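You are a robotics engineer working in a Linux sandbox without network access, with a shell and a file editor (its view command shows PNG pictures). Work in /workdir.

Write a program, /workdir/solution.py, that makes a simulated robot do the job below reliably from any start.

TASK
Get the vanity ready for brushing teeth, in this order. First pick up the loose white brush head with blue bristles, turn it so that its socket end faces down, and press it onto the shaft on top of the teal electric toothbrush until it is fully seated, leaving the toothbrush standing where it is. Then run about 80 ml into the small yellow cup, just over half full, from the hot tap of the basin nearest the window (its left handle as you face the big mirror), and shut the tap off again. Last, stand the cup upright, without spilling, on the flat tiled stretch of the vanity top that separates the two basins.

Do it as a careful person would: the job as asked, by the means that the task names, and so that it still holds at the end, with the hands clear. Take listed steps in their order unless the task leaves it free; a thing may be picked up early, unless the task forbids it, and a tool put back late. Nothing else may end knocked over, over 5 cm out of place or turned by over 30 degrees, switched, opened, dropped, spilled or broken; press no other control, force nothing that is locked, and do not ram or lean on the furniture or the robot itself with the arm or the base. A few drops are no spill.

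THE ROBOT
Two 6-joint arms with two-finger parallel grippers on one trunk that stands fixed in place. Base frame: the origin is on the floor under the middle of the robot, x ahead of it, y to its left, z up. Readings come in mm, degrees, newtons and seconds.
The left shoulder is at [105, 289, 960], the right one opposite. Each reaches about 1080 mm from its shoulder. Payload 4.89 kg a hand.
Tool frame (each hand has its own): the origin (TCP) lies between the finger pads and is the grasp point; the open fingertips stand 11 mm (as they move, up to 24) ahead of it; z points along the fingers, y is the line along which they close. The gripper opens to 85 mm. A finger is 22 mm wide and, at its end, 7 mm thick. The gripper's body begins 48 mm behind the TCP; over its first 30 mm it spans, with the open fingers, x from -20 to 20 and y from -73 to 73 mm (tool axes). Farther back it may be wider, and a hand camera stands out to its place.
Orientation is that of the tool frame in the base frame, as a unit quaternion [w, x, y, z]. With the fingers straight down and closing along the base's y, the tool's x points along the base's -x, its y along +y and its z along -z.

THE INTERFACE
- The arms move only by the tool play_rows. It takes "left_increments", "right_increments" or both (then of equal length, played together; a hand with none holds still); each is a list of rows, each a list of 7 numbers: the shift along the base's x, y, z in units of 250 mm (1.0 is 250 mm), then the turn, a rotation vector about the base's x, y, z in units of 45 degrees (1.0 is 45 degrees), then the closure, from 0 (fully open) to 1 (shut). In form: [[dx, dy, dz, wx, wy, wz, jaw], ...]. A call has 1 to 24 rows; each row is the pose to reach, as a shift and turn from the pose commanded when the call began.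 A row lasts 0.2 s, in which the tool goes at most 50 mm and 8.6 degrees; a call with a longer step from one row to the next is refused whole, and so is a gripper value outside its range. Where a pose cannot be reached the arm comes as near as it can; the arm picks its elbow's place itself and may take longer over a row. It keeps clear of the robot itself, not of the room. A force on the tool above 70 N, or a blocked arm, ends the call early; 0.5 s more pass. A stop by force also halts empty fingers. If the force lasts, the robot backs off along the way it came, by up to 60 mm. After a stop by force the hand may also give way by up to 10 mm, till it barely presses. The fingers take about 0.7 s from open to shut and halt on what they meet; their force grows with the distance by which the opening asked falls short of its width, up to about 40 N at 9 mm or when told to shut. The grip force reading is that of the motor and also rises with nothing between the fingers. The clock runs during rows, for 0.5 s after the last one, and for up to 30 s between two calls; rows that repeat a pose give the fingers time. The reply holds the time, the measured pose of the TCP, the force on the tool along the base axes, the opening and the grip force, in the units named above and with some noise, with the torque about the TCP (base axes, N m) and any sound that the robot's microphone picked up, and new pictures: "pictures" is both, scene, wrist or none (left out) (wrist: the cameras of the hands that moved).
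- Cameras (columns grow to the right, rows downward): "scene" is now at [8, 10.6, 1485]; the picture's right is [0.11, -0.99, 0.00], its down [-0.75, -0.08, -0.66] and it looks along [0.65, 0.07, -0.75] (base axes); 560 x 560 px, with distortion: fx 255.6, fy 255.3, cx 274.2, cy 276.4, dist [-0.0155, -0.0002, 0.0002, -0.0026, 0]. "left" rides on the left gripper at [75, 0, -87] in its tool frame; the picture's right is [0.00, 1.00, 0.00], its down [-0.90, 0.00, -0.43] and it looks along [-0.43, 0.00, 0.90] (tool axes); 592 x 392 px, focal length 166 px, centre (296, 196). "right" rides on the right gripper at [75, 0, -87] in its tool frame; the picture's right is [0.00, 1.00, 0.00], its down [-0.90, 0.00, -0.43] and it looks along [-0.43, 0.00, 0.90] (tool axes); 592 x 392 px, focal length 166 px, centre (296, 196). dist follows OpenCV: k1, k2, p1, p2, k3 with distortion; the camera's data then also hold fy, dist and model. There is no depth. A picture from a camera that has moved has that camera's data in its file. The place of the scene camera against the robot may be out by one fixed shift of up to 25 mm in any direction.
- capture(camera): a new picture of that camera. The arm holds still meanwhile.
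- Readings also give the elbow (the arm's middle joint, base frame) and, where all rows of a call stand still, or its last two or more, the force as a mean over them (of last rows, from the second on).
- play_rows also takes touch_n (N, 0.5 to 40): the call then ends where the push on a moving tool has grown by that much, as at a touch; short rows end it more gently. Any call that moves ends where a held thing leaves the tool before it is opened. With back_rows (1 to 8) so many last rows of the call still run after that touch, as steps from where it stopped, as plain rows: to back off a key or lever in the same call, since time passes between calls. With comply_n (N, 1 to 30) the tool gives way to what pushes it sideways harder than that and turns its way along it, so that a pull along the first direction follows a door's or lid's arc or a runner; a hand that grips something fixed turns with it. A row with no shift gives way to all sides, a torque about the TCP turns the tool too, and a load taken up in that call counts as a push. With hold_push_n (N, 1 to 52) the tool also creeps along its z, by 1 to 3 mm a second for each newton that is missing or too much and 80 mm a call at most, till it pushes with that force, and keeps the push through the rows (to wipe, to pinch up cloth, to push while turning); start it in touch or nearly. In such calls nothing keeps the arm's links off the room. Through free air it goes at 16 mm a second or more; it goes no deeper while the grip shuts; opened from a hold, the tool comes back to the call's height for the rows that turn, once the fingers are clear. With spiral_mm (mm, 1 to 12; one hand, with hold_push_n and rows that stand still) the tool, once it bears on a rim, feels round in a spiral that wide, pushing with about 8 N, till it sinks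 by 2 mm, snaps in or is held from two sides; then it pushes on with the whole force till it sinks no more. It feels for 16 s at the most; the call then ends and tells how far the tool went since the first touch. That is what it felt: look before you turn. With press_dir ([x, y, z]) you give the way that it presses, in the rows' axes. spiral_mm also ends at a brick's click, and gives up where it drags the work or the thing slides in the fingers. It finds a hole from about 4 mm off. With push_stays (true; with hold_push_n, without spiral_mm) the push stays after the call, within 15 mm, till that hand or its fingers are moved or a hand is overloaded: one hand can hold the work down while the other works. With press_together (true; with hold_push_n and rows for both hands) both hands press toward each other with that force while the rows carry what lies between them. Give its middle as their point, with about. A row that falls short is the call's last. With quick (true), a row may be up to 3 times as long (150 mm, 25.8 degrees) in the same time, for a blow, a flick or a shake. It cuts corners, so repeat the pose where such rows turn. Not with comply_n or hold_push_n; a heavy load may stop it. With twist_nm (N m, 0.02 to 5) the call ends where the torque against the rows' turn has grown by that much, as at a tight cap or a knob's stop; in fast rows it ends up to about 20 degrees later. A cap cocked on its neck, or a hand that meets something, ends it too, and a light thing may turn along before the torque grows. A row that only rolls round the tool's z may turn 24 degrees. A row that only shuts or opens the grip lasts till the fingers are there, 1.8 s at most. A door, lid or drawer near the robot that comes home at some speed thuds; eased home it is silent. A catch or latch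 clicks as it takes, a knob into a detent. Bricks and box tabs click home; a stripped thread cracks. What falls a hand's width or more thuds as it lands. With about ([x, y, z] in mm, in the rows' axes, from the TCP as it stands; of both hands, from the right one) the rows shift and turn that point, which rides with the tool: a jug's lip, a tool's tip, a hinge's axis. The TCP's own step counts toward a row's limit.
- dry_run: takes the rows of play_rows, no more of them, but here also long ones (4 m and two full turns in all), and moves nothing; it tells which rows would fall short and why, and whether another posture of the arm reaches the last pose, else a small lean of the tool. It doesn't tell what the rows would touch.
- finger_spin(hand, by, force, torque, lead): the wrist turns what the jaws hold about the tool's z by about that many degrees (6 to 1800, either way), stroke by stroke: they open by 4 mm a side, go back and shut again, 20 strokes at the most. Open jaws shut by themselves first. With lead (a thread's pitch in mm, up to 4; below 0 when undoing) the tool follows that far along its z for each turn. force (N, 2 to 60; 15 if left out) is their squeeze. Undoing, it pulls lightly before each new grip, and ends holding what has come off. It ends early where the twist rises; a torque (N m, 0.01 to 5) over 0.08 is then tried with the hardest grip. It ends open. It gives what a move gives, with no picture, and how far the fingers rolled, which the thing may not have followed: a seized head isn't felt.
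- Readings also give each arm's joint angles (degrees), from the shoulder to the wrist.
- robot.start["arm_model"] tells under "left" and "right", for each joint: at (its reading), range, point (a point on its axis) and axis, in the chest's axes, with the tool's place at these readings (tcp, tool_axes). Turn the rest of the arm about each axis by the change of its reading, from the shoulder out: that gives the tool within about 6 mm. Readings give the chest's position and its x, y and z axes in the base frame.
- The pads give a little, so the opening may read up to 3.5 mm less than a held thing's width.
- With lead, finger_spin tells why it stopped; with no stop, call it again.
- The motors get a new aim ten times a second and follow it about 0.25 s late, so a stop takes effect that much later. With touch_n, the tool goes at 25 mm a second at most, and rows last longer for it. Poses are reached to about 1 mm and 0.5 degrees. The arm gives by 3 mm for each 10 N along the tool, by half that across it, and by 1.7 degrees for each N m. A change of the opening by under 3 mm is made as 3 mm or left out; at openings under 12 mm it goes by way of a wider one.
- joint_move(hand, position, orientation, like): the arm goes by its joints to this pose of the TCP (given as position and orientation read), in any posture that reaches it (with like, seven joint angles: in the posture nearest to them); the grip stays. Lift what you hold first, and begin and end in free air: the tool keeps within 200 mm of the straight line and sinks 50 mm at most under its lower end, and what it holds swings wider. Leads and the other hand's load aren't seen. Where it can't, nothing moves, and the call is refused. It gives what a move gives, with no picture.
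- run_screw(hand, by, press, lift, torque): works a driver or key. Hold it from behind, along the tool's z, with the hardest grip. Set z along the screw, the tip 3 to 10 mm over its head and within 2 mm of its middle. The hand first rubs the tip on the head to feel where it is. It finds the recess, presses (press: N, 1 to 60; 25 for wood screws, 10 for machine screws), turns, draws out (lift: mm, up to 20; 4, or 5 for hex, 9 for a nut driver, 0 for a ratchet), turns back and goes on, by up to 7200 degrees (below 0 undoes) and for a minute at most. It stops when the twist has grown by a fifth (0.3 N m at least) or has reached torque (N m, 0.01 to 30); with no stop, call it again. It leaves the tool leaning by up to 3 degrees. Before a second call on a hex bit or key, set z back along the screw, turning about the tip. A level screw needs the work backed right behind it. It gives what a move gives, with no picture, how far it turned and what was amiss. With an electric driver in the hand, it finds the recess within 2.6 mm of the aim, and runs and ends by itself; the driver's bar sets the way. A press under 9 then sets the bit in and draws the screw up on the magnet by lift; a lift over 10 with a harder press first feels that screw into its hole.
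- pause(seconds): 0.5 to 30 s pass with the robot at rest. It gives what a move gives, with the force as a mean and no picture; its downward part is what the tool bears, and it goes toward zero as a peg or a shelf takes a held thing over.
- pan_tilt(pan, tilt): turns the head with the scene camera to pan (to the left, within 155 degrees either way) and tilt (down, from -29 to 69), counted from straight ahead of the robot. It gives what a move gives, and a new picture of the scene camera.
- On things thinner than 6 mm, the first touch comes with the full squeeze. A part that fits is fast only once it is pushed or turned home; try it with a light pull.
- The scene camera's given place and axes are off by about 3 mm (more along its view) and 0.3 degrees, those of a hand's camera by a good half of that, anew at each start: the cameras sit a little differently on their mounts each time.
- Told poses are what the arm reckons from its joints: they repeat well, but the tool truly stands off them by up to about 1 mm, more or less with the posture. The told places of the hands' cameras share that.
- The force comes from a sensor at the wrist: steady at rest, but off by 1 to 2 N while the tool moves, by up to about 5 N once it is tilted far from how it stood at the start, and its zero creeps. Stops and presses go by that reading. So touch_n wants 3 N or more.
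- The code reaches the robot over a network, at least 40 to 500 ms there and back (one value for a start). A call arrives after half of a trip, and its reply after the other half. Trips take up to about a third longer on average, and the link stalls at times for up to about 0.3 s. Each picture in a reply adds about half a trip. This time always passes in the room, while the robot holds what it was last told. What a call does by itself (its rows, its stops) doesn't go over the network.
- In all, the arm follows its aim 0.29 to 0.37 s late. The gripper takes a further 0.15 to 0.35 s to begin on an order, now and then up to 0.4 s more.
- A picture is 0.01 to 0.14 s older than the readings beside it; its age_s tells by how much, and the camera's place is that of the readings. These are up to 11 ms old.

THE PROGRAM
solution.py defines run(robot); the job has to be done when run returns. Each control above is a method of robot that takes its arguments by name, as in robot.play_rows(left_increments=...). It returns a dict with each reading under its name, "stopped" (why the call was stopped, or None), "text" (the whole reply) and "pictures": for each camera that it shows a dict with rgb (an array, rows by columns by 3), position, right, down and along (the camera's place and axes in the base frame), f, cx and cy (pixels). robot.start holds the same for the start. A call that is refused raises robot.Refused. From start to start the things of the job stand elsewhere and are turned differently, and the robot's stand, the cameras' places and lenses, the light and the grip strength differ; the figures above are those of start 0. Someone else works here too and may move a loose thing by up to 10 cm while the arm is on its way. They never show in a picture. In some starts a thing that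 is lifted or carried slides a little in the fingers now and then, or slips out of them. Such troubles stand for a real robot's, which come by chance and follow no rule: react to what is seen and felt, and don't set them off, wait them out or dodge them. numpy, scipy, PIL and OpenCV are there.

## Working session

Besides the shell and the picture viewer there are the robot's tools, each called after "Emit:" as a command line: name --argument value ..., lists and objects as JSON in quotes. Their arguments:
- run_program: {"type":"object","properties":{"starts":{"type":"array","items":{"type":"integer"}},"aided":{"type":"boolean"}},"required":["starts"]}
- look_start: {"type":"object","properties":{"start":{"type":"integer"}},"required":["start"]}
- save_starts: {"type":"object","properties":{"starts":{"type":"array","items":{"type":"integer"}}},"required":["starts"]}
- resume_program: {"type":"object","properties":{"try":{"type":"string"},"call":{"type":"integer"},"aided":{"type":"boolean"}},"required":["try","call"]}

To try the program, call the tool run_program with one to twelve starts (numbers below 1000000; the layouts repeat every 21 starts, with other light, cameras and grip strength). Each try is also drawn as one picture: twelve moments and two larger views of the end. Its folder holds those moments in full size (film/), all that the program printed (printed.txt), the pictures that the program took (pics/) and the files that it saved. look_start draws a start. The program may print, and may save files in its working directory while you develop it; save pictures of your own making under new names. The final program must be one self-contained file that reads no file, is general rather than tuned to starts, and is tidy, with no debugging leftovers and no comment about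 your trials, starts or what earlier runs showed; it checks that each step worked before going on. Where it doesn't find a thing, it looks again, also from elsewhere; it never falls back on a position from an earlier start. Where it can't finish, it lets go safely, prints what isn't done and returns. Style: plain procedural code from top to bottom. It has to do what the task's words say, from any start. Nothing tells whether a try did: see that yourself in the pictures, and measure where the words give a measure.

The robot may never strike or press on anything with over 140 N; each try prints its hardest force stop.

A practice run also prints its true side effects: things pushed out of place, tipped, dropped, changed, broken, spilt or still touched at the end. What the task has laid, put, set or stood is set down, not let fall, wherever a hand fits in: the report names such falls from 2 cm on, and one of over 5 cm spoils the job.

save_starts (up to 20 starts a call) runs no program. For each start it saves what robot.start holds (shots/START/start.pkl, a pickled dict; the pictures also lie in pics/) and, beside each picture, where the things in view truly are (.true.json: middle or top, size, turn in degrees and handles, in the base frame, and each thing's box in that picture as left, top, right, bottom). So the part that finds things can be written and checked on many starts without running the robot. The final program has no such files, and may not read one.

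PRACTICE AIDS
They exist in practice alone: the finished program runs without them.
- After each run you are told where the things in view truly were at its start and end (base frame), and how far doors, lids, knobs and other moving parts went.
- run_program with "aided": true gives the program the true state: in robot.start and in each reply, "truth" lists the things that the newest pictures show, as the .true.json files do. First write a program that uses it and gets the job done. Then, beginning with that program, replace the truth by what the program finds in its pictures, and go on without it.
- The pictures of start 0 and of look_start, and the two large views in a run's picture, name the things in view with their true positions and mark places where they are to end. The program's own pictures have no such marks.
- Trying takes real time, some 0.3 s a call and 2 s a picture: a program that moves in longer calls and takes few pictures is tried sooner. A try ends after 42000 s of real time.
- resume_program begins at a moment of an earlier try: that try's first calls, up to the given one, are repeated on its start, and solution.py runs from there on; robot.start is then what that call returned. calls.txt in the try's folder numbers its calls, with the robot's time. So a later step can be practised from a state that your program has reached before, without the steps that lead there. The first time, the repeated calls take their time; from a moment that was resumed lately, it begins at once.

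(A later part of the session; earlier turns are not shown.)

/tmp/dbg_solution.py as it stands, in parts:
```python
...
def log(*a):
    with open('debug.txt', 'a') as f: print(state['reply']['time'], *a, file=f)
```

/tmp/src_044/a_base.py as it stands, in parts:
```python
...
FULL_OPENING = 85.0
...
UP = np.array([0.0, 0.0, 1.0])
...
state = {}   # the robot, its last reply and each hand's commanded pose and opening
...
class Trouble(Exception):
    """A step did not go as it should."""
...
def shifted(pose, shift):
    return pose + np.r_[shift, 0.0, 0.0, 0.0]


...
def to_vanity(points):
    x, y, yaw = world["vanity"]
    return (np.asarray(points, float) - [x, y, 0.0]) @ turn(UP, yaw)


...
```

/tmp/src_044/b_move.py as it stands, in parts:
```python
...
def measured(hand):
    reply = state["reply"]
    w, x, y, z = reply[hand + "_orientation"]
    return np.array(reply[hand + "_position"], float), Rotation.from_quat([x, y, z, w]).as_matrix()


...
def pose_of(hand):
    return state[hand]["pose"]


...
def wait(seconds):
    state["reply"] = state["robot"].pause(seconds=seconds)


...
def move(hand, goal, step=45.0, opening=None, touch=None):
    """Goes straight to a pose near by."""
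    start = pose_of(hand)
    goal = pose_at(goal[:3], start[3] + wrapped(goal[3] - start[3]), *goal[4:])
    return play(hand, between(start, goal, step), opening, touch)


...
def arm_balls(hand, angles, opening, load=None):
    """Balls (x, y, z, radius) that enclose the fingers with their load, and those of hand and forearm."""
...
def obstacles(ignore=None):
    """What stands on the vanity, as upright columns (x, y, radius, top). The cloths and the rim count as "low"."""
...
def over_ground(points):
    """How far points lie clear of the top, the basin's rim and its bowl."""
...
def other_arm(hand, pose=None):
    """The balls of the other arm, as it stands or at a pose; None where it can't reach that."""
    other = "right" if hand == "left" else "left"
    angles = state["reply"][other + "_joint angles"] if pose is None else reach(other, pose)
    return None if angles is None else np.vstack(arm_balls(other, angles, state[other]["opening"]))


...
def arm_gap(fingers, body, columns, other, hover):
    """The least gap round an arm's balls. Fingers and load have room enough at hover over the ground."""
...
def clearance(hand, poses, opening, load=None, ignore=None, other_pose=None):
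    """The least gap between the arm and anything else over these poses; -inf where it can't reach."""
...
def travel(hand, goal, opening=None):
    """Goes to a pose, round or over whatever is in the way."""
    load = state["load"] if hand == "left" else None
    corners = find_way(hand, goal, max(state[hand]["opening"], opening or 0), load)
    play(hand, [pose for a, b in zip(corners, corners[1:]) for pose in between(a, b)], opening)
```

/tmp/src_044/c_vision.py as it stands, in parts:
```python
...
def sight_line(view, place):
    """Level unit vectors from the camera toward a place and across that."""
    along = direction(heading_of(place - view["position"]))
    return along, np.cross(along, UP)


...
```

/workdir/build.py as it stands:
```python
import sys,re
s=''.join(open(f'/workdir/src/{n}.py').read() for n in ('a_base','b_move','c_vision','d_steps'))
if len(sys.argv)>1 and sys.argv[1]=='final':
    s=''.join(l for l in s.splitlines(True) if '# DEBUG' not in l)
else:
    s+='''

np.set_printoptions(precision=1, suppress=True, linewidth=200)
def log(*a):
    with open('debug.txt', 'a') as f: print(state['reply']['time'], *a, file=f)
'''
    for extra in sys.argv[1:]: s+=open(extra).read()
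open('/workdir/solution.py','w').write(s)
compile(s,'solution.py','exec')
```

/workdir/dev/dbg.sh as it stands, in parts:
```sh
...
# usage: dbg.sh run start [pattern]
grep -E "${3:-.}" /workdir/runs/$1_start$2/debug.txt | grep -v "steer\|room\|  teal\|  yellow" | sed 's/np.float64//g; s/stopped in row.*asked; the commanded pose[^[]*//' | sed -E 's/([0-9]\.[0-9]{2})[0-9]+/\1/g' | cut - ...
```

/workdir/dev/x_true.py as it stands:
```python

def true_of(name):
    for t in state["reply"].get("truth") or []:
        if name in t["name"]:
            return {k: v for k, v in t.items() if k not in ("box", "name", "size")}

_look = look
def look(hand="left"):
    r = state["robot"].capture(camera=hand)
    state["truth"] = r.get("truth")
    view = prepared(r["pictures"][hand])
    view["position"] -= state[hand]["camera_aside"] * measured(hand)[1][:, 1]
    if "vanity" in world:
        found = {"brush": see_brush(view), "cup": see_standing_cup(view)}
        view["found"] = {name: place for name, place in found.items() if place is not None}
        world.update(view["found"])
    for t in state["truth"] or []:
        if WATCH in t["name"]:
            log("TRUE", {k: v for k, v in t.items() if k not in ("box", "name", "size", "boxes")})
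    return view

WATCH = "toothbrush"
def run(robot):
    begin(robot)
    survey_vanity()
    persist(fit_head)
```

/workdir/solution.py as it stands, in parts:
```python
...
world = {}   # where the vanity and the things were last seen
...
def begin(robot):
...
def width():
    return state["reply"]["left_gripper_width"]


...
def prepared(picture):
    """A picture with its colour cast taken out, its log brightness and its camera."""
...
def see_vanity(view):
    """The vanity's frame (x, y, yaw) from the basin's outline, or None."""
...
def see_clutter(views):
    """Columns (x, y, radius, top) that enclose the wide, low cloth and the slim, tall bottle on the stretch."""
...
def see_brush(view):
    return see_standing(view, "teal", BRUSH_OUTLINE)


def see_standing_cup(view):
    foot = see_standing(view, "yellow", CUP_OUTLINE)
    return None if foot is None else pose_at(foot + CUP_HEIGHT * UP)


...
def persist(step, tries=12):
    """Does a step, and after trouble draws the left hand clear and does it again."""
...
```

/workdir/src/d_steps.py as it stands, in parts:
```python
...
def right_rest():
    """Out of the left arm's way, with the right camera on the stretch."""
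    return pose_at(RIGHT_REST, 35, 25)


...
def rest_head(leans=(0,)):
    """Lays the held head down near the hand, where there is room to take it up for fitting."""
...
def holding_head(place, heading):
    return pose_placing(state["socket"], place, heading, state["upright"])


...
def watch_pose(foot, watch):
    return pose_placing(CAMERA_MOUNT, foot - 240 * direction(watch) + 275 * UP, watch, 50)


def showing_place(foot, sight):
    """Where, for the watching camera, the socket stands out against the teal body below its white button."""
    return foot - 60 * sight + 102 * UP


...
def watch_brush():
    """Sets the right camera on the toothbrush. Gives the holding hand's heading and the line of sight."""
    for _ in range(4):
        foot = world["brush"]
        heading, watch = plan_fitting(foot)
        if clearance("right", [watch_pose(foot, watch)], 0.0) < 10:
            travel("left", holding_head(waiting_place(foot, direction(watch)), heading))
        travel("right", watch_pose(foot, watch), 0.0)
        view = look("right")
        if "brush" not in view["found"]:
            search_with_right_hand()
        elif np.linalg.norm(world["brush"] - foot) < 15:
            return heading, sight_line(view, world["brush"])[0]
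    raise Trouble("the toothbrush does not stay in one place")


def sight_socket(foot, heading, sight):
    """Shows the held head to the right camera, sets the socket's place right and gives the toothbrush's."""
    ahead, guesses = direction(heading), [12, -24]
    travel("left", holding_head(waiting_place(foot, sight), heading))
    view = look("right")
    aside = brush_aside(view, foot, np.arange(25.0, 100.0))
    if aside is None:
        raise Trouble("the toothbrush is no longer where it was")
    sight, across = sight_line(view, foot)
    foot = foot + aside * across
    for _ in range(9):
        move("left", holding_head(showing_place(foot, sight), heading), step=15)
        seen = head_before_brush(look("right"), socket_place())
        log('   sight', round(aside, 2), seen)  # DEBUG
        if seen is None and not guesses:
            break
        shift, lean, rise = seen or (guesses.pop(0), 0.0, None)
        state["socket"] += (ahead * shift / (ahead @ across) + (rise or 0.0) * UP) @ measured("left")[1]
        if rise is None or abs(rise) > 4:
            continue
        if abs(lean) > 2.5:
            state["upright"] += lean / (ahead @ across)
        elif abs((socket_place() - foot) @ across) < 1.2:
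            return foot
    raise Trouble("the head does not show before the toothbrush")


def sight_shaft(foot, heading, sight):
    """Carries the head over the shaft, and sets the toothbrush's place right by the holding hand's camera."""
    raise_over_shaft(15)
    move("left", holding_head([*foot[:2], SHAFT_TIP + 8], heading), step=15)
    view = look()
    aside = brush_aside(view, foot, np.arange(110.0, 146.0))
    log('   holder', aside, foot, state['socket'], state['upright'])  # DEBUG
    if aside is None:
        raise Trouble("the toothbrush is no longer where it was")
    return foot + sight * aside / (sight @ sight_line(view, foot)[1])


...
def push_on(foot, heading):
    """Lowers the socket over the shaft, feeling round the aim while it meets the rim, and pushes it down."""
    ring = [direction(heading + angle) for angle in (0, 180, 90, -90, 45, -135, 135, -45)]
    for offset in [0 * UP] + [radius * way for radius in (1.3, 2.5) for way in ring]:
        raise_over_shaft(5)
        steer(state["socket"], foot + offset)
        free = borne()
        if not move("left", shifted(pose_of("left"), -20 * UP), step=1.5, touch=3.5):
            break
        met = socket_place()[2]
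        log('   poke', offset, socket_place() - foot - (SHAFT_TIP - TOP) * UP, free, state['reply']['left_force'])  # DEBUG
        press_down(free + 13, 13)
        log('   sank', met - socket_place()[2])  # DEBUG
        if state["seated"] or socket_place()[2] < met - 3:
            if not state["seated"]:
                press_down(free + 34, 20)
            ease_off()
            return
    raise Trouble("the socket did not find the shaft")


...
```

```bash
cd /workdir && P=runs/046_start902447/pics; python dev/mont.py /tmp/m.png 4 2.4 crop=226,40,366,260 $P/036_right.png $P/038_right.png $P/040_right.png $P/062_right.png $P/065_right.png $P/067_right.png $P/069_right.png $P/072_right.png; grep -n "def head_before_brush" -A62 src/c_vision.py
```

```text
423:def head_before_brush(view, socket):
424-    """The held head against the teal body: (shift across the view, lean, shift up or None), or None."""
425-    along, across = sight_line(view, socket)
426-    heights = np.arange(3.0, 21.0)
427-    shifts = side_shifts(view, socket + np.outer(heights, UP), np.full(len(heights), HEAD_RADIUS), across, 14, -1)
428-    lines = np.mgrid[-0.5:0.51:0.02, -14:14.1:0.25].reshape(2, -1).T
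429-    misses = np.nan_to_num(shifts - (lines[:, :1] * heights + lines[:, 1:])[:, None], nan=99.0)
430-    on_line = np.abs(misses[np.exp(-misses ** 2 / 1.3).sum((1, 2)).argmax()]) < 1.2
431-    log('   head edges', on_line.sum(1), [np.median(s[g]).round(2) for s, g in zip(shifts, on_line) if g.any()])  # DEBUG
432-    if on_line.sum(1).max() < 0.7 * len(heights):
433-        return None
434-    sides, rows = np.nonzero(on_line & (on_line.sum(1, keepdims=True) > 5))
435-    slope, *asides = np.linalg.lstsq(np.c_[heights[rows], sides[:, None] == np.unique(sides)],
436-                                     shifts[sides, rows], rcond=None)[0]
437-    aside = np.mean(asides)
438-    rim = socket - HEAD_RADIUS * along + np.outer(aside + np.linspace(-2.5, 2.5, 7), across)
439-    end = agreed(edge_shifts(view, rim, -UP, 14, -1), 1.5)
440-    return aside, np.degrees(np.arctan(slope)), None if end is None else -end
441-
442-
443-def cup_in_hand(view):
444-    """The place of the held cup's foot and its axes, which lean if it has slid in the fingers."""
445-    outlines = blobs(colour_mask(view, "yellow"), 1500)
446-    if not outlines:
447-        raise Trouble("the cup is not in the hand")
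448-    points = solid(CUP_OUTLINE) - CUP_HEIGHT * UP
449-
450-    def score(values):
451-        lean = np.r_[values[3:], 0.0]
452-        return overlap(view, outlines[0], values[:3] + points @ turn(lean, 1).T) - np.linalg.norm(lean) / 500
453-
454-    values = np.r_[measured("left")[0], 0.0, 0.0]
455-    for _ in range(3):
456-        values, fit = climb(score, values, (4, 4, 4, 8, 8))
457-    log('   cup in hand', values[:3] - measured("left")[0], values[3:], round(fit, 3))  # DEBUG
458-    if fit < 0.85 or np.linalg.norm(values[3:]) > 28:
459-        raise Trouble("the cup does not hang upright in the hand")
460-    axes = turn([*values[3:], 0.0], 1)
461-    return values[:3] - CUP_HEIGHT * axes[:, 2], axes
462-
463-
464-def water_in_cup(view):
465-    """The millilitres in the held cup, by the water line on its far wall; None while that is out of sight."""
466-    foot, axes = cup_in_hand(view)
467-    camera = (view["position"] - foot) @ axes
468-    away = heading_of(-camera)
469-    heights, radii = np.transpose(CUP_OUTLINE)
470-    levels = np.arange(15.0, CUP_HEIGHT - 2, 0.25)
471-    inner = np.interp(levels, heights, radii) - CUP_WALL
472-    far_side = np.array([direction(away + angle) for angle in np.linspace(-24, 24, 17)])
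473-    wall = inner[:, None, None] * far_side + levels[:, None, None] * UP
474-    at_rim = wall + (CUP_HEIGHT - wall[..., 2:]) / (camera[2] - wall[..., 2:]) * (camera - wall)
475-    shown = np.linalg.norm(at_rim[..., :2], axis=2) < radii[-1] - CUP_WALL - 3
476-    saturation = sample(view, cv2.cvtColor(view["rgb"] + 4, cv2.COLOR_RGB2HSV)[..., 1], foot + wall @ axes.T)
477-    rows = np.flatnonzero(shown.sum(1) >= 5)
478-    yellow = np.array([np.median(saturation[row, shown[row]]) for row in rows])
479-    log('   wall', levels[rows][0], (100 * yellow[:64:4]).astype(int))  # DEBUG
480-    wet = yellow[:56].argmin()
481-    if yellow[wet] > 0.5:
482-        return None
483-    line = wet + np.cumsum(min(0.58, (yellow[wet] + 0.72) / 2) - yellow[wet:]).argmax()
484-    level = wall[rows[line], len(far_side) // 2] @ axes[2] / axes[2, 2]
485-    low, high = np.interp([CUP_BOTTOM, level], heights, radii) - CUP_WALL
```

View /tmp/m.png

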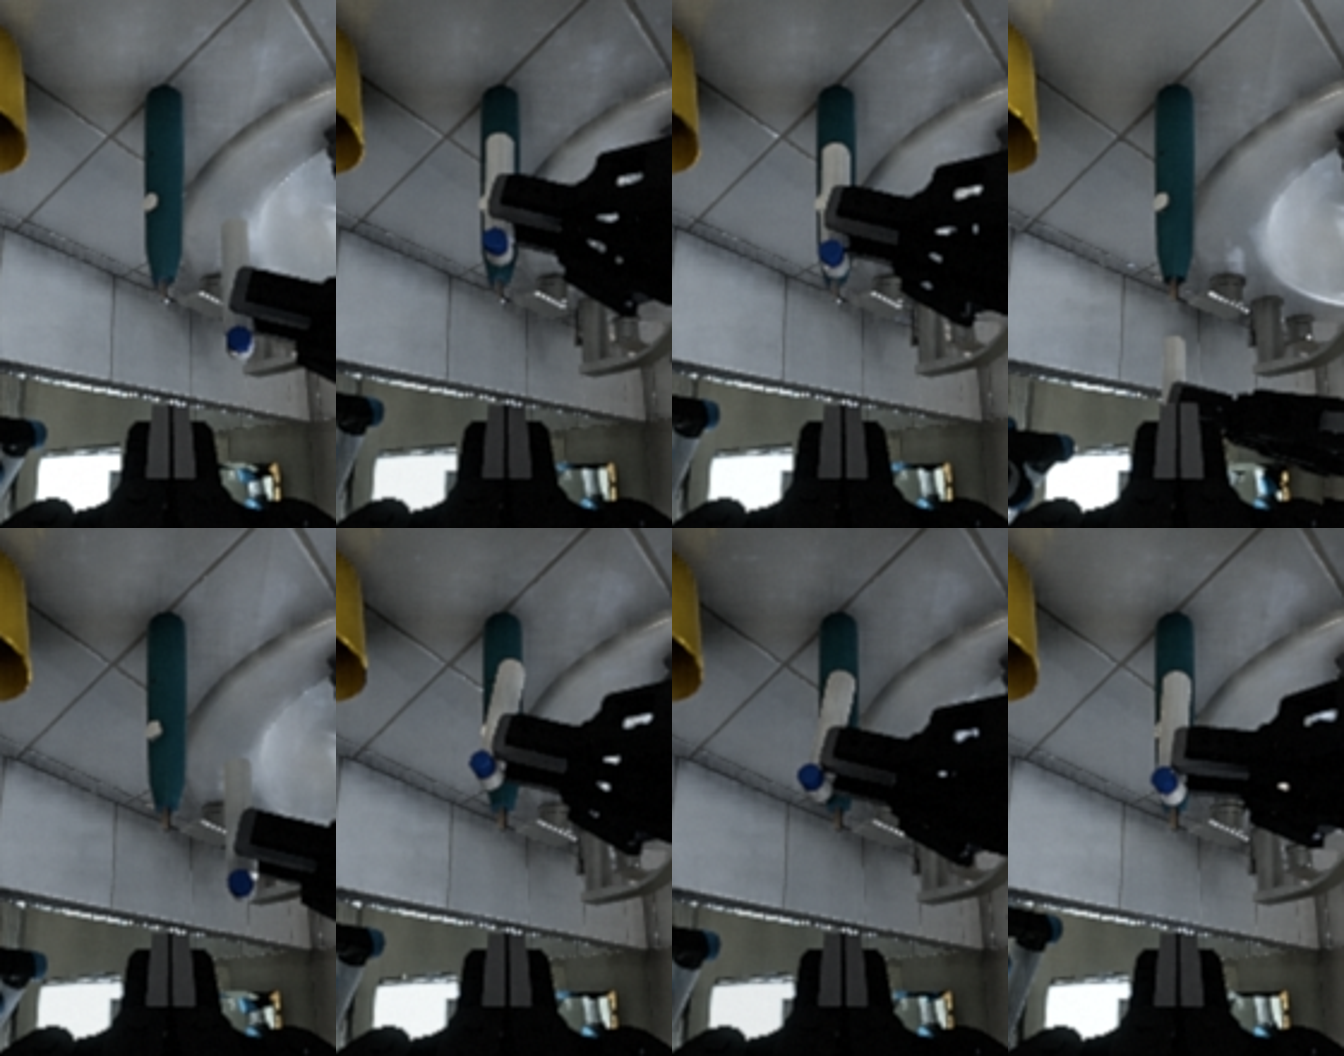

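```bash
cd /workdir && cat dev/x_hdrop.py; python - <<'E'
p='src/d_steps.py'
s=open(p).read()

s=s.replace('''def sight_socket(foot, heading, sight):
    """Shows the held head to the right camera, sets the socket's place right and gives the toothbrush's."""
''','''def give_up_hold():
    """Lays down a head that has slid too far in the fingers, so that it can be taken up anew."""
    distance, flip, _, opening = state["hold"]
    state["hold"] = (distance, flip, state["upright"] - 90, opening)
    travel("right", right_rest(), FULL_OPENING)
    rest_head()
    raise Trouble("the hold on the head left the arm no room")


def sight_socket(foot, heading, sight):
    """Shows the held head to the right camera, sets the socket's place right and gives the toothbrush's."""
''')
s=s.replace('''        move("left", holding_head(showing_place(foot, sight), heading), step=15)
        seen =''','''        showing = holding_head(showing_place(foot, sight), heading)
        log('   showing room', clearance("left", [showing], 14.0, None, "brush"), state["upright"])  # DEBUG
        if clearance("left", [showing], 14.0, None, "brush") < -3:
            give_up_hold()
        move("left", showing, step=15)
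        seen =''')
s=s.replace('''    """Carries the head over the shaft, and sets the toothbrush's place right by the holding hand's camera."""
''','''    """Carries the head over the shaft, and sets the toothbrush's place right by the holding hand's camera.

    By as much as the watching camera, which looks down aslant, saw the toothbrush too near, it saw the socket too low.
    """
''')
s=s.replace('''    return foot + sight * aside / (sight @ sight_line(view, foot)[1])
''','''    farther = aside / (sight @ sight_line(view, foot)[1])
    state["socket"] += 0.8 * farther * UP @ measured("left")[1]
    return foot + farther * sight
''')
s=s.replace('''shifted(pose_of("left"), -20 * UP), step=1.5, touch=3.5''','''shifted(pose_of("left"), -23 * UP), step=1.5, touch=3.5''')
open(p,'w').write(s)
E
diff /tmp/src_044/d_steps.py src/d_steps.py; grep -n "^6.6\|vanity\|fingers" runs/047_start902447/debug.txt | head -5 | cut -c1-200; grep -n "room" runs/047_start902447/debug.txt | head
```

```text
def look(hand="left"):
    r = state["robot"].capture(camera=hand)
    state["truth"] = r.get("truth")
    view = prepared(r["pictures"][hand])
    view["position"] -= state[hand]["camera_aside"] * measured(hand)[1][:, 1]
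    if "vanity" in world:
        found = {"brush": see_brush(view), "cup": see_standing_cup(view)}
        view["found"] = {name: place for name, place in found.items() if place is not None}
        world.update(view["found"])
    for t in state["truth"] or []:
        if WATCH in t["name"]:
            line = {k: v for k, v in t.items() if k not in ("box", "name", "size", "boxes")}
            if line != state.get("last_true"):
                log("TRUE", line)
            state["last_true"] = line
    return view

WATCH = "toothbrush head"
def run(robot):
    begin(robot)
    survey_vanity()
    def again():
        if holds("head") and state["hold"] not in FITTING_HOLDS: rest_head()
        if not holds("head"): pick_head()
    for place, heading in drops():
        try:
            t0 = clock()
            persist(again, 3)
            print("in hand after", round(clock() - t0), state["hold"])
            lie = np.r_[np.array(place) - 35 * direction(heading), heading, 0.0]
            pose = head_grasp(lie, state["hold"])
            while clearance("left", [pose], 20.0, state["load"]) < 3 and pose[2] < 1100:
                pose = shifted(pose, 5 * UP)
            travel("left", pose)
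            set_fingers(40.0); wait(1)
            log("DROPPED", place, heading, pose); print("dropped", np.round(place), heading, pose[2].round())
            holds("head"); draw_clear()
        except Trouble as e:
            print(place, "FAILED", e); return
    t0 = clock()
    persist(again, 3)
    print("in hand after", round(clock() - t0), state["hold"])
484a485,493
> def give_up_hold():
>     """Lays down a head that has slid too far in the fingers, so that it can be taken up anew."""
>     distance, flip, _, opening = state["hold"]
>     state["hold"] = (distance, flip, state["upright"] - 90, opening)
>     travel("right", right_rest(), FULL_OPENING)
>     rest_head()
>     raise Trouble("the hold on the head left the arm no room")
> 
> 
496c505,509
<         move("left", holding_head(showing_place(foot, sight), heading), step=15)
---
>         showing = holding_head(showing_place(foot, sight), heading)
>         log('   showing room', clearance("left", [showing], 14.0, None, "brush"), state["upright"])  # DEBUG
>         if clearance("left", [showing], 14.0, None, "brush") < -3:
>             give_up_hold()
>         move("left", showing, step=15)
513c526,529
<     """Carries the head over the shaft, and sets the toothbrush's place right by the holding hand's camera."""
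---
>     """Carries the head over the shaft, and sets the toothbrush's place right by the holding hand's camera.
> 
>     By as much as the watching camera, which looks down aslant, saw the toothbrush too near, it saw the socket too low.
>     """
521c537,539
<     return foot + sight * aside / (sight @ sight_line(view, foot)[1])
---
>     farther = aside / (sight @ sight_line(view, foot)[1])
>     state["socket"] += 0.8 * farther * UP @ measured("left")[1]
>     return foot + farther * sight
555c573
<         if not move("left", shifted(pose_of("left"), -20 * UP), step=1.5, touch=3.5):
---
>         if not move("left", shifted(pose_of("left"), -23 * UP), step=1.5, touch=3.5):
3:6.2 vanity [661.9 518.1  -0.4] 0.62 [np.float64(0.26)]
13:13.9 fingers [np.float64(-1.8599120083060277), np.float64(-1.4999017938979269), np.float64(-1.7337048537511268)]
24:17.9    room 19.9
35:37.0    room 28.1
76:73.2    room 33.8
105:93.2    room 33.8
134:112.8    room 33.7
164:133.6    room 34.2
195:155.4    room 33.9
```

```bash
cd /workdir && python build.py && python - <<'E'
import json,numpy as np,importlib.util
from PIL import Image
sp=importlib.util.spec_from_file_location('s','solution.py'); S=importlib.util.module_from_spec(sp); sp.loader.exec_module(S)
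S.log=lambda *a:None
def load(n):
    p=f'runs/046_start902447/pics/{n}'
    j=json.load(open(p+'.json')); j['rgb']=np.array(Image.open(p+'.png').convert('RGB')); return S.prepared(j)
V=[load(n) for n in ('005_left','008_left','010_left','011_right')]
S.world['vanity']=S.see_vanity(V[0]); print(S.world['vanity'])
S.world['brush']=S.see_brush(V[3]) if S.see_brush(V[3]) is not None else S.see_brush(V[1]); S.world['cup']=S.see_standing_cup(V[1])
print(S.world)
C=S.see_clutter(V); print(C.shape)
open('dev/x_slid.py','w').write(f'''
def run(robot):
    begin(robot)
    world.update(vanity=np.array({np.round(S.world['vanity'],1).tolist()}), clutter=np.array({np.round(C).tolist()}),
                 brush=np.array([696.1, 190.3, 913.0]), cup=np.array({np.round(S.world['cup'],1).tolist()}), head=np.array([527.6, 191, 920, -2.3, 0.0]))
    state["left"].update(opening=0.0, camera_aside=-1.7)
    state["right"].update(opening=0.0)
    socket = np.array([46.0, 0, 32.6])
    along = np.array([-np.sin(np.radians(75)), 0, -np.cos(np.radians(75))])
    state.update(socket=socket, hold=(42, 0, -15, 32), upright=75.0, load_name="head", load_width=width(),
                 load=np.array([[*(socket + t * along), 9] for t in range(7, 70, 14)]))
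    print(pose_of("left"), pose_of("right"), width())
    persist(fit_head)
''')
E
python build.py dev/x_true.py dev/x_slid.py && echo ok
```

```text
[661.4 518.3  -0.3]
{'vanity': array([661.4, 518.3,  -0.3]), 'brush': array([693.8, 192.7, 913. ]), 'cup': array([750.2,  81.6, 983. ,   0. ,   0. ,   0. ])}
(135, 4)
ok
```

Emit:
resume_program --try "046_start902447" --call 53 --aided true

```text
start 902447: the program ran to its end; ended at 158 s after 57 calls; force stops 0; side effects: none; picture: runs/048_start902447/film.png
truly, at the start (base frame, mm): electric toothbrush middle [700.0, 195.0, 996.0], turned -11.0 degrees; rinse cup middle [757.0, 83.0, 948.0], turned -162.0 degrees; vanity top top [670.0, -60.0, 913.0], turned 0.0 degrees; orange cleaning cloth middle [577.0, -101.0, 945.0], its own corners [[544.0, -234.0, 916.0], [692.0, -111.0, 916.0], [634.0, -11.0, 916.0], [444.0, -50.0, 916.0]], 57% lying open; grey cleaning cloth middle [479.0, 337.0, 926.0], its own corners [[375.0, 253.0, 867.0], [620.0, 289.0, 933.0], [617.0, 368.0, 895.0], [363.0, 414.0, 874.0]], 36% lying open; worn toothbrush head middle [565.0, 187.0, 920.0], turned 90.0 degrees
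truly, at the end (base frame, mm): electric toothbrush middle [700.0, 195.0, 996.0], turned -11.0 degrees; rinse cup middle [757.0, 83.0, 948.0], turned -162.0 degrees; worn toothbrush head middle [700.0, 192.0, 1099.0], turned -26.0 degrees; electric toothbrush start button middle [697.0, 179.0, 1013.0], slid to -0.0 (shut 0.0, open 2.0); grey cleaning cloth middle [479.0, 337.0, 926.0], its own corners [[375.0, 253.0, 867.0], [620.0, 289.0, 933.0], [617.0, 368.0, 895.0], [363.0, 414.0, 873.0]], 36% lying open; orange cleaning cloth middle [577.0, -101.0, 945.0], its own corners [[544.0, -234.0, 916.0], [692.0, -111.0, 916.0], [634.0, -11.0, 916.0], [444.0, -50.0, 916.0]], 57% lying open; window side drain stopper middle [635.0, 515.0, 801.0], slid to 0.0 (shut 0.0, open 8.0)
truly, parts that move: window side cold tap turns from 0 (shut) to 80 (open) degrees: 0 at the start, 0 to 0 on the way, 0 at the end; window side hot tap turns from 0 (shut) to 80 (open) degrees: 0 at the start, 0 to 0 on the way, 0 at the end; window side drain stopper slides from 0 (shut) to 8 (open) mm: 0 at the start, 0 to 0 on the way, 0 at the end; window side top vanity drawer slides from 0 (shut) to 350 (open) mm: 0 at the start, 0 to 0 on the way, 0 at the end; window side drain lift rod slides from 0 (shut) to 24 (open) mm: -0 at the start, -0 to -0 on the way, -0 at the end; dish soap bottle lid turns from 0 (shut) to 150 (open) degrees: -0 at the start, -0 to -0 on the way, -0 at the end; electric toothbrush start button slides from 0 (shut) to 2 (open) mm: -0 at the start, -0 to -0 on the way, -0 at the end
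[ 639.2  162.8 1069.   -45.5   75.     0. ] [ 606.8  103.7 1189.5   44.4   49.9    0. ] 12.7
Trouble: the toothbrush was not found
Trouble: the toothbrush was not found
Trouble: the toothbrush was not found
```

```bash
cd /workdir && python build.py final && grep -v "  yellow\|handles" runs/048_start902447/debug.txt | sed 's/np.float64//g; s/stopped in row.*asked; the commanded pose[^[]*//' | sed -E 's/([0-9]\.[0-9]{2})[0-9]+/\1/g' | cut -c1-170 | head -120; ls runs/048_start902447/pics | grep png | tr '\n' ' '
```

```text
80.5    room 33.7
81.6 TRUE {'centre': [700.0, 194.0, 996.0], 'yaw': -11.0, 'tilt': 0, 'foot_top_z': [913.0, 1079.0]}
81.6 TRUE {'centre': [653.0, 145.0, 1050.0], 'yaw': -24.0, 'tilt': 11, 'foot_top_z': [1014.0, 1087.0]}
84.3    teal [1286.1  224.9] 0.57
84.3 TRUE {'centre': [700.0, 194.0, 996.0], 'yaw': -11.0, 'tilt': 0, 'foot_top_z': [913.0, 1079.0]}
84.3 TRUE {'centre': [654.0, 145.0, 1050.0], 'yaw': -24.0, 'tilt': 11, 'foot_top_z': [1013.0, 1086.0]}
86.6 TRUE {'centre': [700.0, 194.0, 996.0], 'yaw': -11.0, 'tilt': 0, 'foot_top_z': [913.0, 1079.0]}
86.6 TRUE {'centre': [654.0, 145.0, 1050.0], 'yaw': -24.0, 'tilt': 11, 'foot_top_z': [1013.0, 1086.0]}
89.7    teal [1254.8  211.8] 0.75
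89.7 TRUE {'centre': [700.0, 194.0, 996.0], 'yaw': -11.0, 'tilt': 0, 'foot_top_z': [913.0, 1079.0]}
89.7 TRUE {'centre': [653.0, 145.0, 1050.0], 'yaw': -24.0, 'tilt': 11, 'foot_top_z': [1013.0, 1086.0]}
92.3    room 33.7
94.4 TRUE {'centre': [700.0, 194.0, 996.0], 'yaw': -11.0, 'tilt': 0, 'foot_top_z': [913.0, 1079.0]}
94.4 TRUE {'centre': [654.0, 145.0, 1080.0], 'yaw': -25.0, 'tilt': 11, 'foot_top_z': [1043.0, 1117.0]}
97.1    teal [1288.4  224.6] 0.62
97.1 TRUE {'centre': [700.0, 194.0, 996.0], 'yaw': -11.0, 'tilt': 0, 'foot_top_z': [913.0, 1079.0]}
97.1 TRUE {'centre': [654.0, 145.0, 1080.0], 'yaw': -25.0, 'tilt': 12, 'foot_top_z': [1043.0, 1117.0]}
99.5 TRUE {'centre': [700.0, 194.0, 996.0], 'yaw': -11.0, 'tilt': 0, 'foot_top_z': [913.0, 1079.0]}
99.5 TRUE {'centre': [654.0, 145.0, 1080.0], 'yaw': -25.0, 'tilt': 12, 'foot_top_z': [1043.0, 1117.0]}
102.5    teal [1262.   212.9] 0.59
102.5 TRUE {'centre': [700.0, 194.0, 996.0], 'yaw': -11.0, 'tilt': 0, 'foot_top_z': [913.0, 1079.0]}
102.5 TRUE {'centre': [654.0, 145.0, 1080.0], 'yaw': -25.0, 'tilt': 12, 'foot_top_z': [1043.0, 1117.0]}
105.1    room 33.7
107.3    teal [696. 191.] 0.76
107.3 TRUE {'centre': [700.0, 194.0, 996.0], 'yaw': -11.0, 'tilt': 0, 'foot_top_z': [913.0, 1079.0]}
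107.3 TRUE {'centre': [654.0, 145.0, 1110.0], 'yaw': -25.0, 'tilt': 12, 'foot_top_z': [1073.0, 1146.0]}
110.1    teal [696.6 192.7] 0.74
110.1    teal [1283.3  224.2] 0.66
110.1 TRUE {'centre': [700.0, 194.0, 996.0], 'yaw': -11.0, 'tilt': 0, 'foot_top_z': [913.0, 1079.0]}
110.1 TRUE {'centre': [654.0, 145.0, 1110.0], 'yaw': -25.0, 'tilt': 12, 'foot_top_z': [1073.0, 1146.0]}
112.3    teal [696.2 194. ] 0.75
112.3    teal [1302.   234.4] 0.51
112.3 TRUE {'centre': [700.0, 194.0, 996.0], 'yaw': -11.0, 'tilt': 0, 'foot_top_z': [913.0, 1079.0]}
112.3 TRUE {'centre': [654.0, 145.0, 1110.0], 'yaw': -25.0, 'tilt': 12, 'foot_top_z': [1073.0, 1146.0]}
115.4    teal [698. 191.] 0.68
115.4    teal [1262.9  212.2] 0.61
115.4 TRUE {'centre': [700.0, 194.0, 996.0], 'yaw': -11.0, 'tilt': 0, 'foot_top_z': [913.0, 1079.0]}
115.4 TRUE {'centre': [654.0, 145.0, 1110.0], 'yaw': -25.0, 'tilt': 12, 'foot_top_z': [1073.0, 1146.0]}
118.0    room 33.7
118.0    way 7 7 154 [20.  9.] 1262.0
120.2    teal [695.9 191.1] 0.91
120.2 TRUE {'centre': [700.0, 194.0, 996.0], 'yaw': -11.0, 'tilt': 0, 'foot_top_z': [913.0, 1079.0]}
120.2 TRUE {'centre': [654.0, 145.0, 1140.0], 'yaw': -25.0, 'tilt': 12, 'foot_top_z': [1103.0, 1176.0]}
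120.2    way 4 4 77 [20. 20.] 1154.0
122.3    teal [696.1 190.8] 0.9
122.3 TRUE {'centre': [700.0, 194.0, 996.0], 'yaw': -11.0, 'tilt': 0, 'foot_top_z': [913.0, 1079.0]}
122.3 TRUE {'centre': [629.0, 169.0, 1099.0], 'yaw': -25.0, 'tilt': 12, 'foot_top_z': [1062.0, 1135.0]}
122.3    brush edges [1.7 0.3] 1.91 0
122.3    showing room 33.65 75.0
124.7 TRUE {'centre': [700.0, 194.0, 996.0], 'yaw': -11.0, 'tilt': 0, 'foot_top_z': [913.0, 1079.0]}
124.7 TRUE {'centre': [655.0, 145.0, 1048.0], 'yaw': -25.0, 'tilt': 12, 'foot_top_z': [1012.0, 1085.0]}
124.7    head edges [17 18] [(-2.44), (-0.84)]
124.7    sight 1.03 ((-3.77), (10.31), (-7.86))
124.7    showing room 41.41 75.0
126.4 TRUE {'centre': [700.0, 194.0, 996.0], 'yaw': -11.0, 'tilt': 0, 'foot_top_z': [913.0, 1079.0]}
126.4 TRUE {'centre': [658.0, 142.0, 1057.0], 'yaw': -25.0, 'tilt': 12, 'foot_top_z': [1020.0, 1093.0]}
126.4    head edges [11 16] [(0.13), (0.87)]
126.4    sight 1.03 ((-1.12), (7.95), (-0.19))
126.4    showing room -0.14 82.95
128.0 TRUE {'centre': [700.0, 194.0, 996.0], 'yaw': -11.0, 'tilt': 0, 'foot_top_z': [913.0, 1079.0]}
128.0 TRUE {'centre': [655.0, 145.0, 1057.0], 'yaw': -25.0, 'tilt': 4, 'foot_top_z': [1021.0, 1093.0]}
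128.0    head edges [18 18] [(-1.72), (-0.52)]
128.0    sight 1.03 ((-1.63), (2.25), (-0.25))
132.4 TRUE {'centre': [700.0, 194.0, 996.0], 'yaw': -11.0, 'tilt': 0, 'foot_top_z': [913.0, 1079.0]}
132.4 TRUE {'centre': [698.0, 187.0, 1130.0], 'yaw': -25.0, 'tilt': 4, 'foot_top_z': [1094.0, 1166.0]}
132.4    brush edges [-4.9 -5.4] 2.31 0
132.4    holder -5.11 [696.6 190.4 913. ] [55.5  0.  28.4] 82.95
134.0    steer [ 2.6  3.2 -0. ]
135.1    steer [ 0.8  1.  -0. ]
136.2    steer [-0.1  0.1 -0. ]
139.7 stop left [ 685.1  209.  1125.9] [1.0, -0.7, -4.2]
139.7    poke [0. 0. 0.] [-0.   0.1 -7.6] -4.5 [1.0, -0.7, -4.2]
140.8    push 1125.7 [1.6, -0.2, 0.1] []
141.9    push 1124.3 [1.5, -0.5, 3.4] []
143.0    push 1120.8 [1.7, 0.0, 1.8] []
144.0    push 1119.7 [0.7, 0.2, 5.6] []
145.1    push 1118.8 [2.1, 0.2, 10.0] []
145.1    sank 6.74
146.2    push 1118.2 [1.3, 0.2, 15.0] []
147.3    push 1114.0 [2.0, 0.0, 9.5] ['heard: snap']
148.4    push 1113.7 [1.3, 0.4, 16.7] []
154.3    teal [695.9 191.7] 0.88
154.3 TRUE {'centre': [700.0, 195.0, 996.0], 'yaw': -11.0, 'tilt': 0, 'foot_top_z': [913.0, 1079.0]}
154.3 TRUE {'centre': [700.0, 192.0, 1099.0], 'yaw': -26.0, 'tilt': 2, 'foot_top_z': [1063.0, 1134.0]}
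069_right.png 072_right.png 074_right.png 077_right.png 080_right.png 083_right.png 085_right.png 088_right.png 092_right.png 094_right.png 097_right.png 099_right.png 103_right.png 105_right.png 107_right.png 109_right.png 112_right.png 115_left.png 134_right.png 
```

View /workdir/runs/048_start902447/film.png

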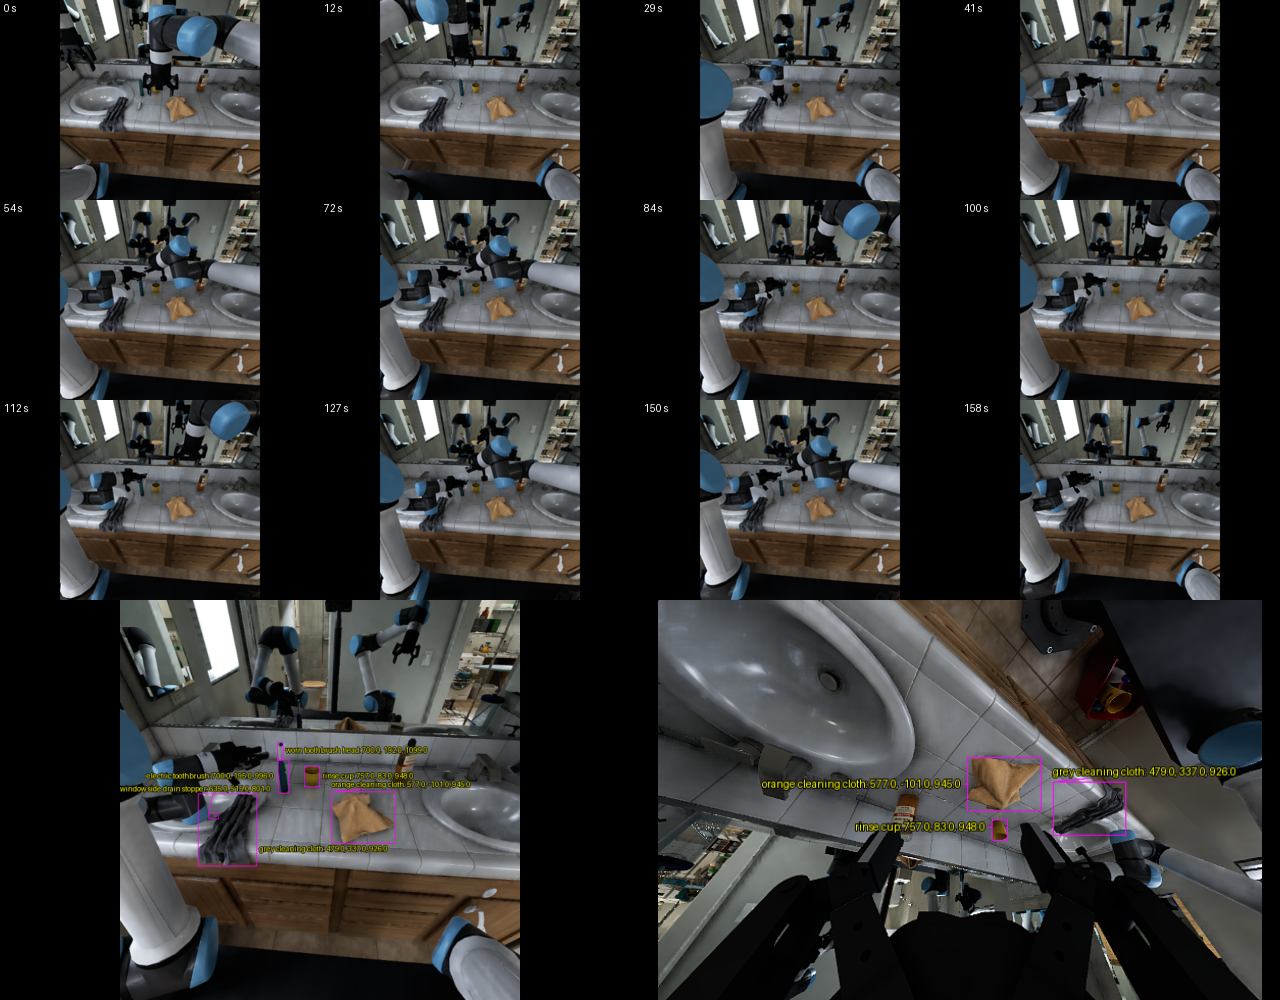

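```bash
cd /workdir && python - <<'E'
p='src/d_steps.py'
s=open(p).read()
old='''        if clearance("right", [watch_pose(foot, watch)], 0.0) < 10:
            travel("left", holding_head(waiting_place'''
new='''        hides_brush = np.linalg.norm(pose_of("left")[:2] - foot[:2]) < 90
        if hides_brush or clearance("right", [watch_pose(foot, watch)], 0.0) < 10:
            travel("left", holding_head(waiting_place'''
assert old in s
open(p,'w').write(s.replace(old,new))
t=open('dev/x_slid.py').read()
open('dev/x_gap.py','w').write(t.replace('    persist(fit_head)\n','''    fingers, body = arm_balls("left", state["reply"]["left_joint angles"], 14.0)
    print(state["reply"]["text"][:400])
    print("gap by joints", arm_gap(fingers, body, obstacles("brush"), other_arm("left"), -5.0))
    print("over ground", np.round(over_ground(body[:, :3]) - body[:, 3]))
    print(np.round(to_vanity(body[-7:, :3])))
    wait(0.5)
'''))
E
python build.py dev/x_gap.py && echo ok
```

```text
ok
```

Emit:
resume_program --try "046_start902447" --call 59 --aided true

```text
start 902447: the program ran to its end; ended at 87 s after 1 calls; force stops 0; side effects: power toothbrush/cap is still touched; grey cloth is still touched; picture: runs/049_start902447/film.png
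truly, at the start (base frame, mm): electric toothbrush middle [700.0, 195.0, 996.0], turned -11.0 degrees; rinse cup middle [757.0, 83.0, 948.0], turned -162.0 degrees; vanity top top [670.0, -60.0, 913.0], turned 0.0 degrees; orange cleaning cloth middle [577.0, -101.0, 945.0], its own corners [[544.0, -234.0, 916.0], [692.0, -111.0, 916.0], [634.0, -11.0, 916.0], [444.0, -50.0, 916.0]], 57% lying open; grey cleaning cloth middle [479.0, 337.0, 926.0], its own corners [[375.0, 253.0, 867.0], [620.0, 289.0, 933.0], [617.0, 368.0, 895.0], [363.0, 414.0, 874.0]], 36% lying open; worn toothbrush head middle [565.0, 187.0, 920.0], turned 90.0 degrees
truly, at the end (base frame, mm): electric toothbrush middle [700.0, 194.0, 996.0], turned -11.0 degrees; rinse cup middle [757.0, 83.0, 948.0], turned -162.0 degrees; vanity top top [670.0, -60.0, 913.0], turned 0.0 degrees; worn toothbrush head middle [649.0, 148.0, 1068.0], turned -28.0 degrees; electric toothbrush start button middle [697.0, 179.0, 1013.0], slid to -0.0 (shut 0.0, open 2.0); grey cleaning cloth middle [480.0, 337.0, 923.0], its own corners [[373.0, 250.0, 868.0], [620.0, 289.0, 933.0], [617.0, 367.0, 895.0], [364.0, 415.0, 873.0]], 36% lying open; orange cleaning cloth middle [577.0, -101.0, 945.0], its own corners [[544.0, -234.0, 916.0], [692.0, -111.0, 916.0], [634.0, -11.0, 916.0], [444.0, -50.0, 916.0]], 57% lying open; window side cold tap middle [838.0, 424.0, 959.0], turned to 0.0 degrees (shut 0.0, open 80.0); window side drain lift rod middle [871.0, 533.0, 973.0], slid to -0.0 (shut 0.0, open 24.0)
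truly, parts that move: electric toothbrush start button slides from 0 (shut) to 2 (open) mm: -0 at the start, -0 to -0 on the way, -0 at the end; window side cold tap turns from 0 (shut) to 80 (open) degrees: 0 at the start, 0 to 0 on the way, 0 at the end; window side drain lift rod slides from 0 (shut) to 24 (open) mm: -0 at the start, -0 to -0 on the way, -0 at the end
[ 634.8  166.4 1073.4  -45.2   86.3    0. ] [ 606.9  103.6 1189.5   44.4   49.9    0. ] 13.3
time: 85.8
left_position: [634.8, 166.4, 1073.4]
left_orientation: [0.631, 0.28, 0.674, -0.263]
left_force: [1.5, -0.5, -5.2]
left_moment: [-0.51, -0.42, -0.07]
left_gripper_width: 13.3
left_finger_force: 35.5
left_joint angles: [-7.4, 27.7, 0.0, 124.6, 236.1, 37.6, -4.8]
left_elbow: [257.0, 438.9, 1336.0]
right_position: [606.9, 103.6, 1189.5]
right_orientation: [0.39, -0.342, 0.84, 0.16]
right_f
gap by joints -15.491410235941657
over ground [142. 144. 143. 142. 144. 144. 136. 127. 127. 127. 118. 178.  59. 102. 364. 294. 225. 155.  86.  17.  17.]
[[-404.  -82. 1337.]
 [-368.  -77. 1267.]
 [-332.  -72. 1198.]
 [-296.  -67. 1128.]
 [-260.  -62. 1059.]
 [-224.  -58.  990.]
 [-207. -183.  990.]]
```

```bash
cd /workdir && cat > dev/x_strict.py <<'E'

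_clearance = clearance
def clearance(hand, poses, opening, load=None, ignore=None, other_pose=None):
    gap = _clearance(hand, poses, opening, load, ignore, other_pose)
    return gap - 10 if ignore == "brush" and len(poses) == 1 else gap
E
python build.py dev/x_true.py dev/x_slid.py dev/x_strict.py && echo ok
```

```text
ok
```

Emit:
resume_program --try "046_start902447" --call 53 --aided true

```text
start 902447: the program ran to its end; ended at 123 s after 32 calls; force stops 0; side effects: none; picture: runs/050_start902447/film.png
truly, at the start (base frame, mm): electric toothbrush middle [700.0, 195.0, 996.0], turned -11.0 degrees; rinse cup middle [757.0, 83.0, 948.0], turned -162.0 degrees; vanity top top [670.0, -60.0, 913.0], turned 0.0 degrees; orange cleaning cloth middle [577.0, -101.0, 945.0], its own corners [[544.0, -234.0, 916.0], [692.0, -111.0, 916.0], [634.0, -11.0, 916.0], [444.0, -50.0, 916.0]], 57% lying open; grey cleaning cloth middle [479.0, 337.0, 926.0], its own corners [[375.0, 253.0, 867.0], [620.0, 289.0, 933.0], [617.0, 368.0, 895.0], [363.0, 414.0, 874.0]], 36% lying open; worn toothbrush head middle [565.0, 187.0, 920.0], turned 90.0 degrees
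truly, at the end (base frame, mm): electric toothbrush middle [700.0, 194.0, 996.0], turned -11.0 degrees; rinse cup middle [757.0, 83.0, 948.0], turned -162.0 degrees; vanity top top [670.0, -60.0, 913.0], turned 0.0 degrees; worn toothbrush head middle [699.0, 192.0, 1098.0], turned -24.0 degrees; electric toothbrush start button middle [697.0, 179.0, 1013.0], slid to -0.0 (shut 0.0, open 2.0); grey cleaning cloth middle [479.0, 337.0, 926.0], its own corners [[375.0, 253.0, 867.0], [620.0, 289.0, 933.0], [617.0, 368.0, 895.0], [363.0, 414.0, 874.0]], 36% lying open; window side cold tap middle [838.0, 424.0, 959.0], turned to 0.0 degrees (shut 0.0, open 80.0); orange cleaning cloth middle [577.0, -101.0, 945.0], its own corners [[544.0, -234.0, 916.0], [692.0, -111.0, 916.0], [634.0, -11.0, 916.0], [444.0, -50.0, 916.0]], 57% lying open; window side drain stopper middle [635.0, 515.0, 801.0], slid to 0.0 (shut 0.0, open 8.0)
truly, parts that move: electric toothbrush start button slides from 0 (shut) to 2 (open) mm: -0 at the start, -0 to -0 on the way, -0 at the end; window side cold tap turns from 0 (shut) to 80 (open) degrees: 0 at the start, 0 to 0 on the way, 0 at the end; window side drain lift rod slides from 0 (shut) to 24 (open) mm: -0 at the start, -0 to -0 on the way, -0 at the end; window side drain stopper slides from 0 (shut) to 8 (open) mm: 0 at the start, 0 to 0 on the way, 0 at the end
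[ 639.2  162.8 1069.   -45.5   75.     0. ] [ 606.8  103.7 1189.5   44.4   49.9    0. ] 13.3
```

```bash
cd /workdir && python build.py final && R=$(ls -d runs/05*_start902447 | tail -1) && echo $R && grep -v "  yellow\|handles\|  teal\|996.0" $R/debug.txt | sed 's/np.float64//g; s/stopped in row.*asked; the commanded pose[^[]*//' | sed -E 's/([0-9]\.[0-9]{2})[0-9]+/\1/g' | cut -c1-150 | head -120
```

```text
runs/050_start902447
80.5    room 33.7
80.5    way 5 5 89 [20. 20.] 1117.0
83.5 TRUE {'centre': [629.0, 170.0, 1107.0], 'yaw': -28.0, 'tilt': 0, 'foot_top_z': [1072.0, 1143.0]}
83.5    way 2 2 20 [20. 20.] 1118.0
85.2 TRUE {'centre': [629.0, 170.0, 1107.0], 'yaw': -28.0, 'tilt': 0, 'foot_top_z': [1072.0, 1143.0]}
85.2    brush edges [1.6 0.2] 2.01 0
85.2    showing room 23.67 75.0
87.6 TRUE {'centre': [655.0, 145.0, 1057.0], 'yaw': -28.0, 'tilt': 0, 'foot_top_z': [1022.0, 1093.0]}
87.6    head edges [18 18] [(0.57), (1.26)]
87.6    sight 0.94 ((1.09), (-0.77), (-0.85))
87.6    showing room 24.51 75.0
89.3 TRUE {'centre': [653.0, 146.0, 1058.0], 'yaw': -28.0, 'tilt': 0, 'foot_top_z': [1023.0, 1094.0]}
89.3    head edges [18 18] [(-0.82), (0.27)]
89.3    sight 0.94 ((-0.37), (0.52), (0.11))
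93.4 TRUE {'centre': [697.0, 189.0, 1130.0], 'yaw': -25.0, 'tilt': 1, 'foot_top_z': [1095.0, 1165.0]}
93.4    brush edges [-4.1 -4.8] 3.26 0
93.4    holder -4.43 [696.9 190.8 913. ] [46.5 -0.  33.5] 75.0
95.0    steer [ 2.2  2.7 -0. ]
96.1    steer [ 0.4  1.  -0. ]
97.2    steer [ 0.4  1.  -0. ]
98.3    steer [-0.3 -0.3 -0. ]
99.4    steer [-0.3 -0.2 -0. ]
103.0 stop left [ 685.6  208.8 1120.3] [0.8, -0.3, -4.4]
103.0    poke [0. 0. 0.] [ 0.2  0.5 -8.7] -4.7 [0.8, -0.3, -4.4]
104.1    push 1120.2 [1.0, -0.2, 0.2] []
105.1    push 1119.1 [1.7, -0.7, 3.8] []
106.2    push 1115.5 [1.5, -0.4, 1.6] []
107.3    push 1114.8 [1.6, -0.3, 4.0] []
108.4    push 1113.9 [1.6, 0.2, 9.8] []
108.4    sank 6.17
109.5    push 1113.0 [2.4, -0.9, 14.0] []
110.6    push 1112.1 [3.3, -0.2, 18.9] []
111.7    push 1108.4 [1.7, 0.4, 16.0] ['heard: snap']
112.8    push 1108.3 [2.0, -0.3, 21.0] []
118.8 TRUE {'centre': [699.0, 192.0, 1098.0], 'yaw': -24.0, 'tilt': 0, 'foot_top_z': [1063.0, 1134.0]}
```

```bash
cd /workdir && cat > dev/x_strict.py <<'E'

_clearance = clearance
def clearance(hand, poses, opening, load=None, ignore=None, other_pose=None):
    gap = _clearance(hand, poses, opening, load, ignore, other_pose)
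    if ignore == "brush" and len(poses) == 1 and state.get("sighted") and not state.get("gave_up"):
        return -10
    return gap
_head_before_brush = head_before_brush
def head_before_brush(view, socket):
    state["sighted"] = True
    seen = _head_before_brush(view, socket)
    if seen is not None and not state.get("gave_up"):
        return seen[0], 9.0, 0.0
    return seen
_give_up_hold = give_up_hold
def give_up_hold():
    state["gave_up"] = True
    _give_up_hold()
E
python build.py dev/x_true.py dev/x_strict.py && echo ok
```

```text
ok
```

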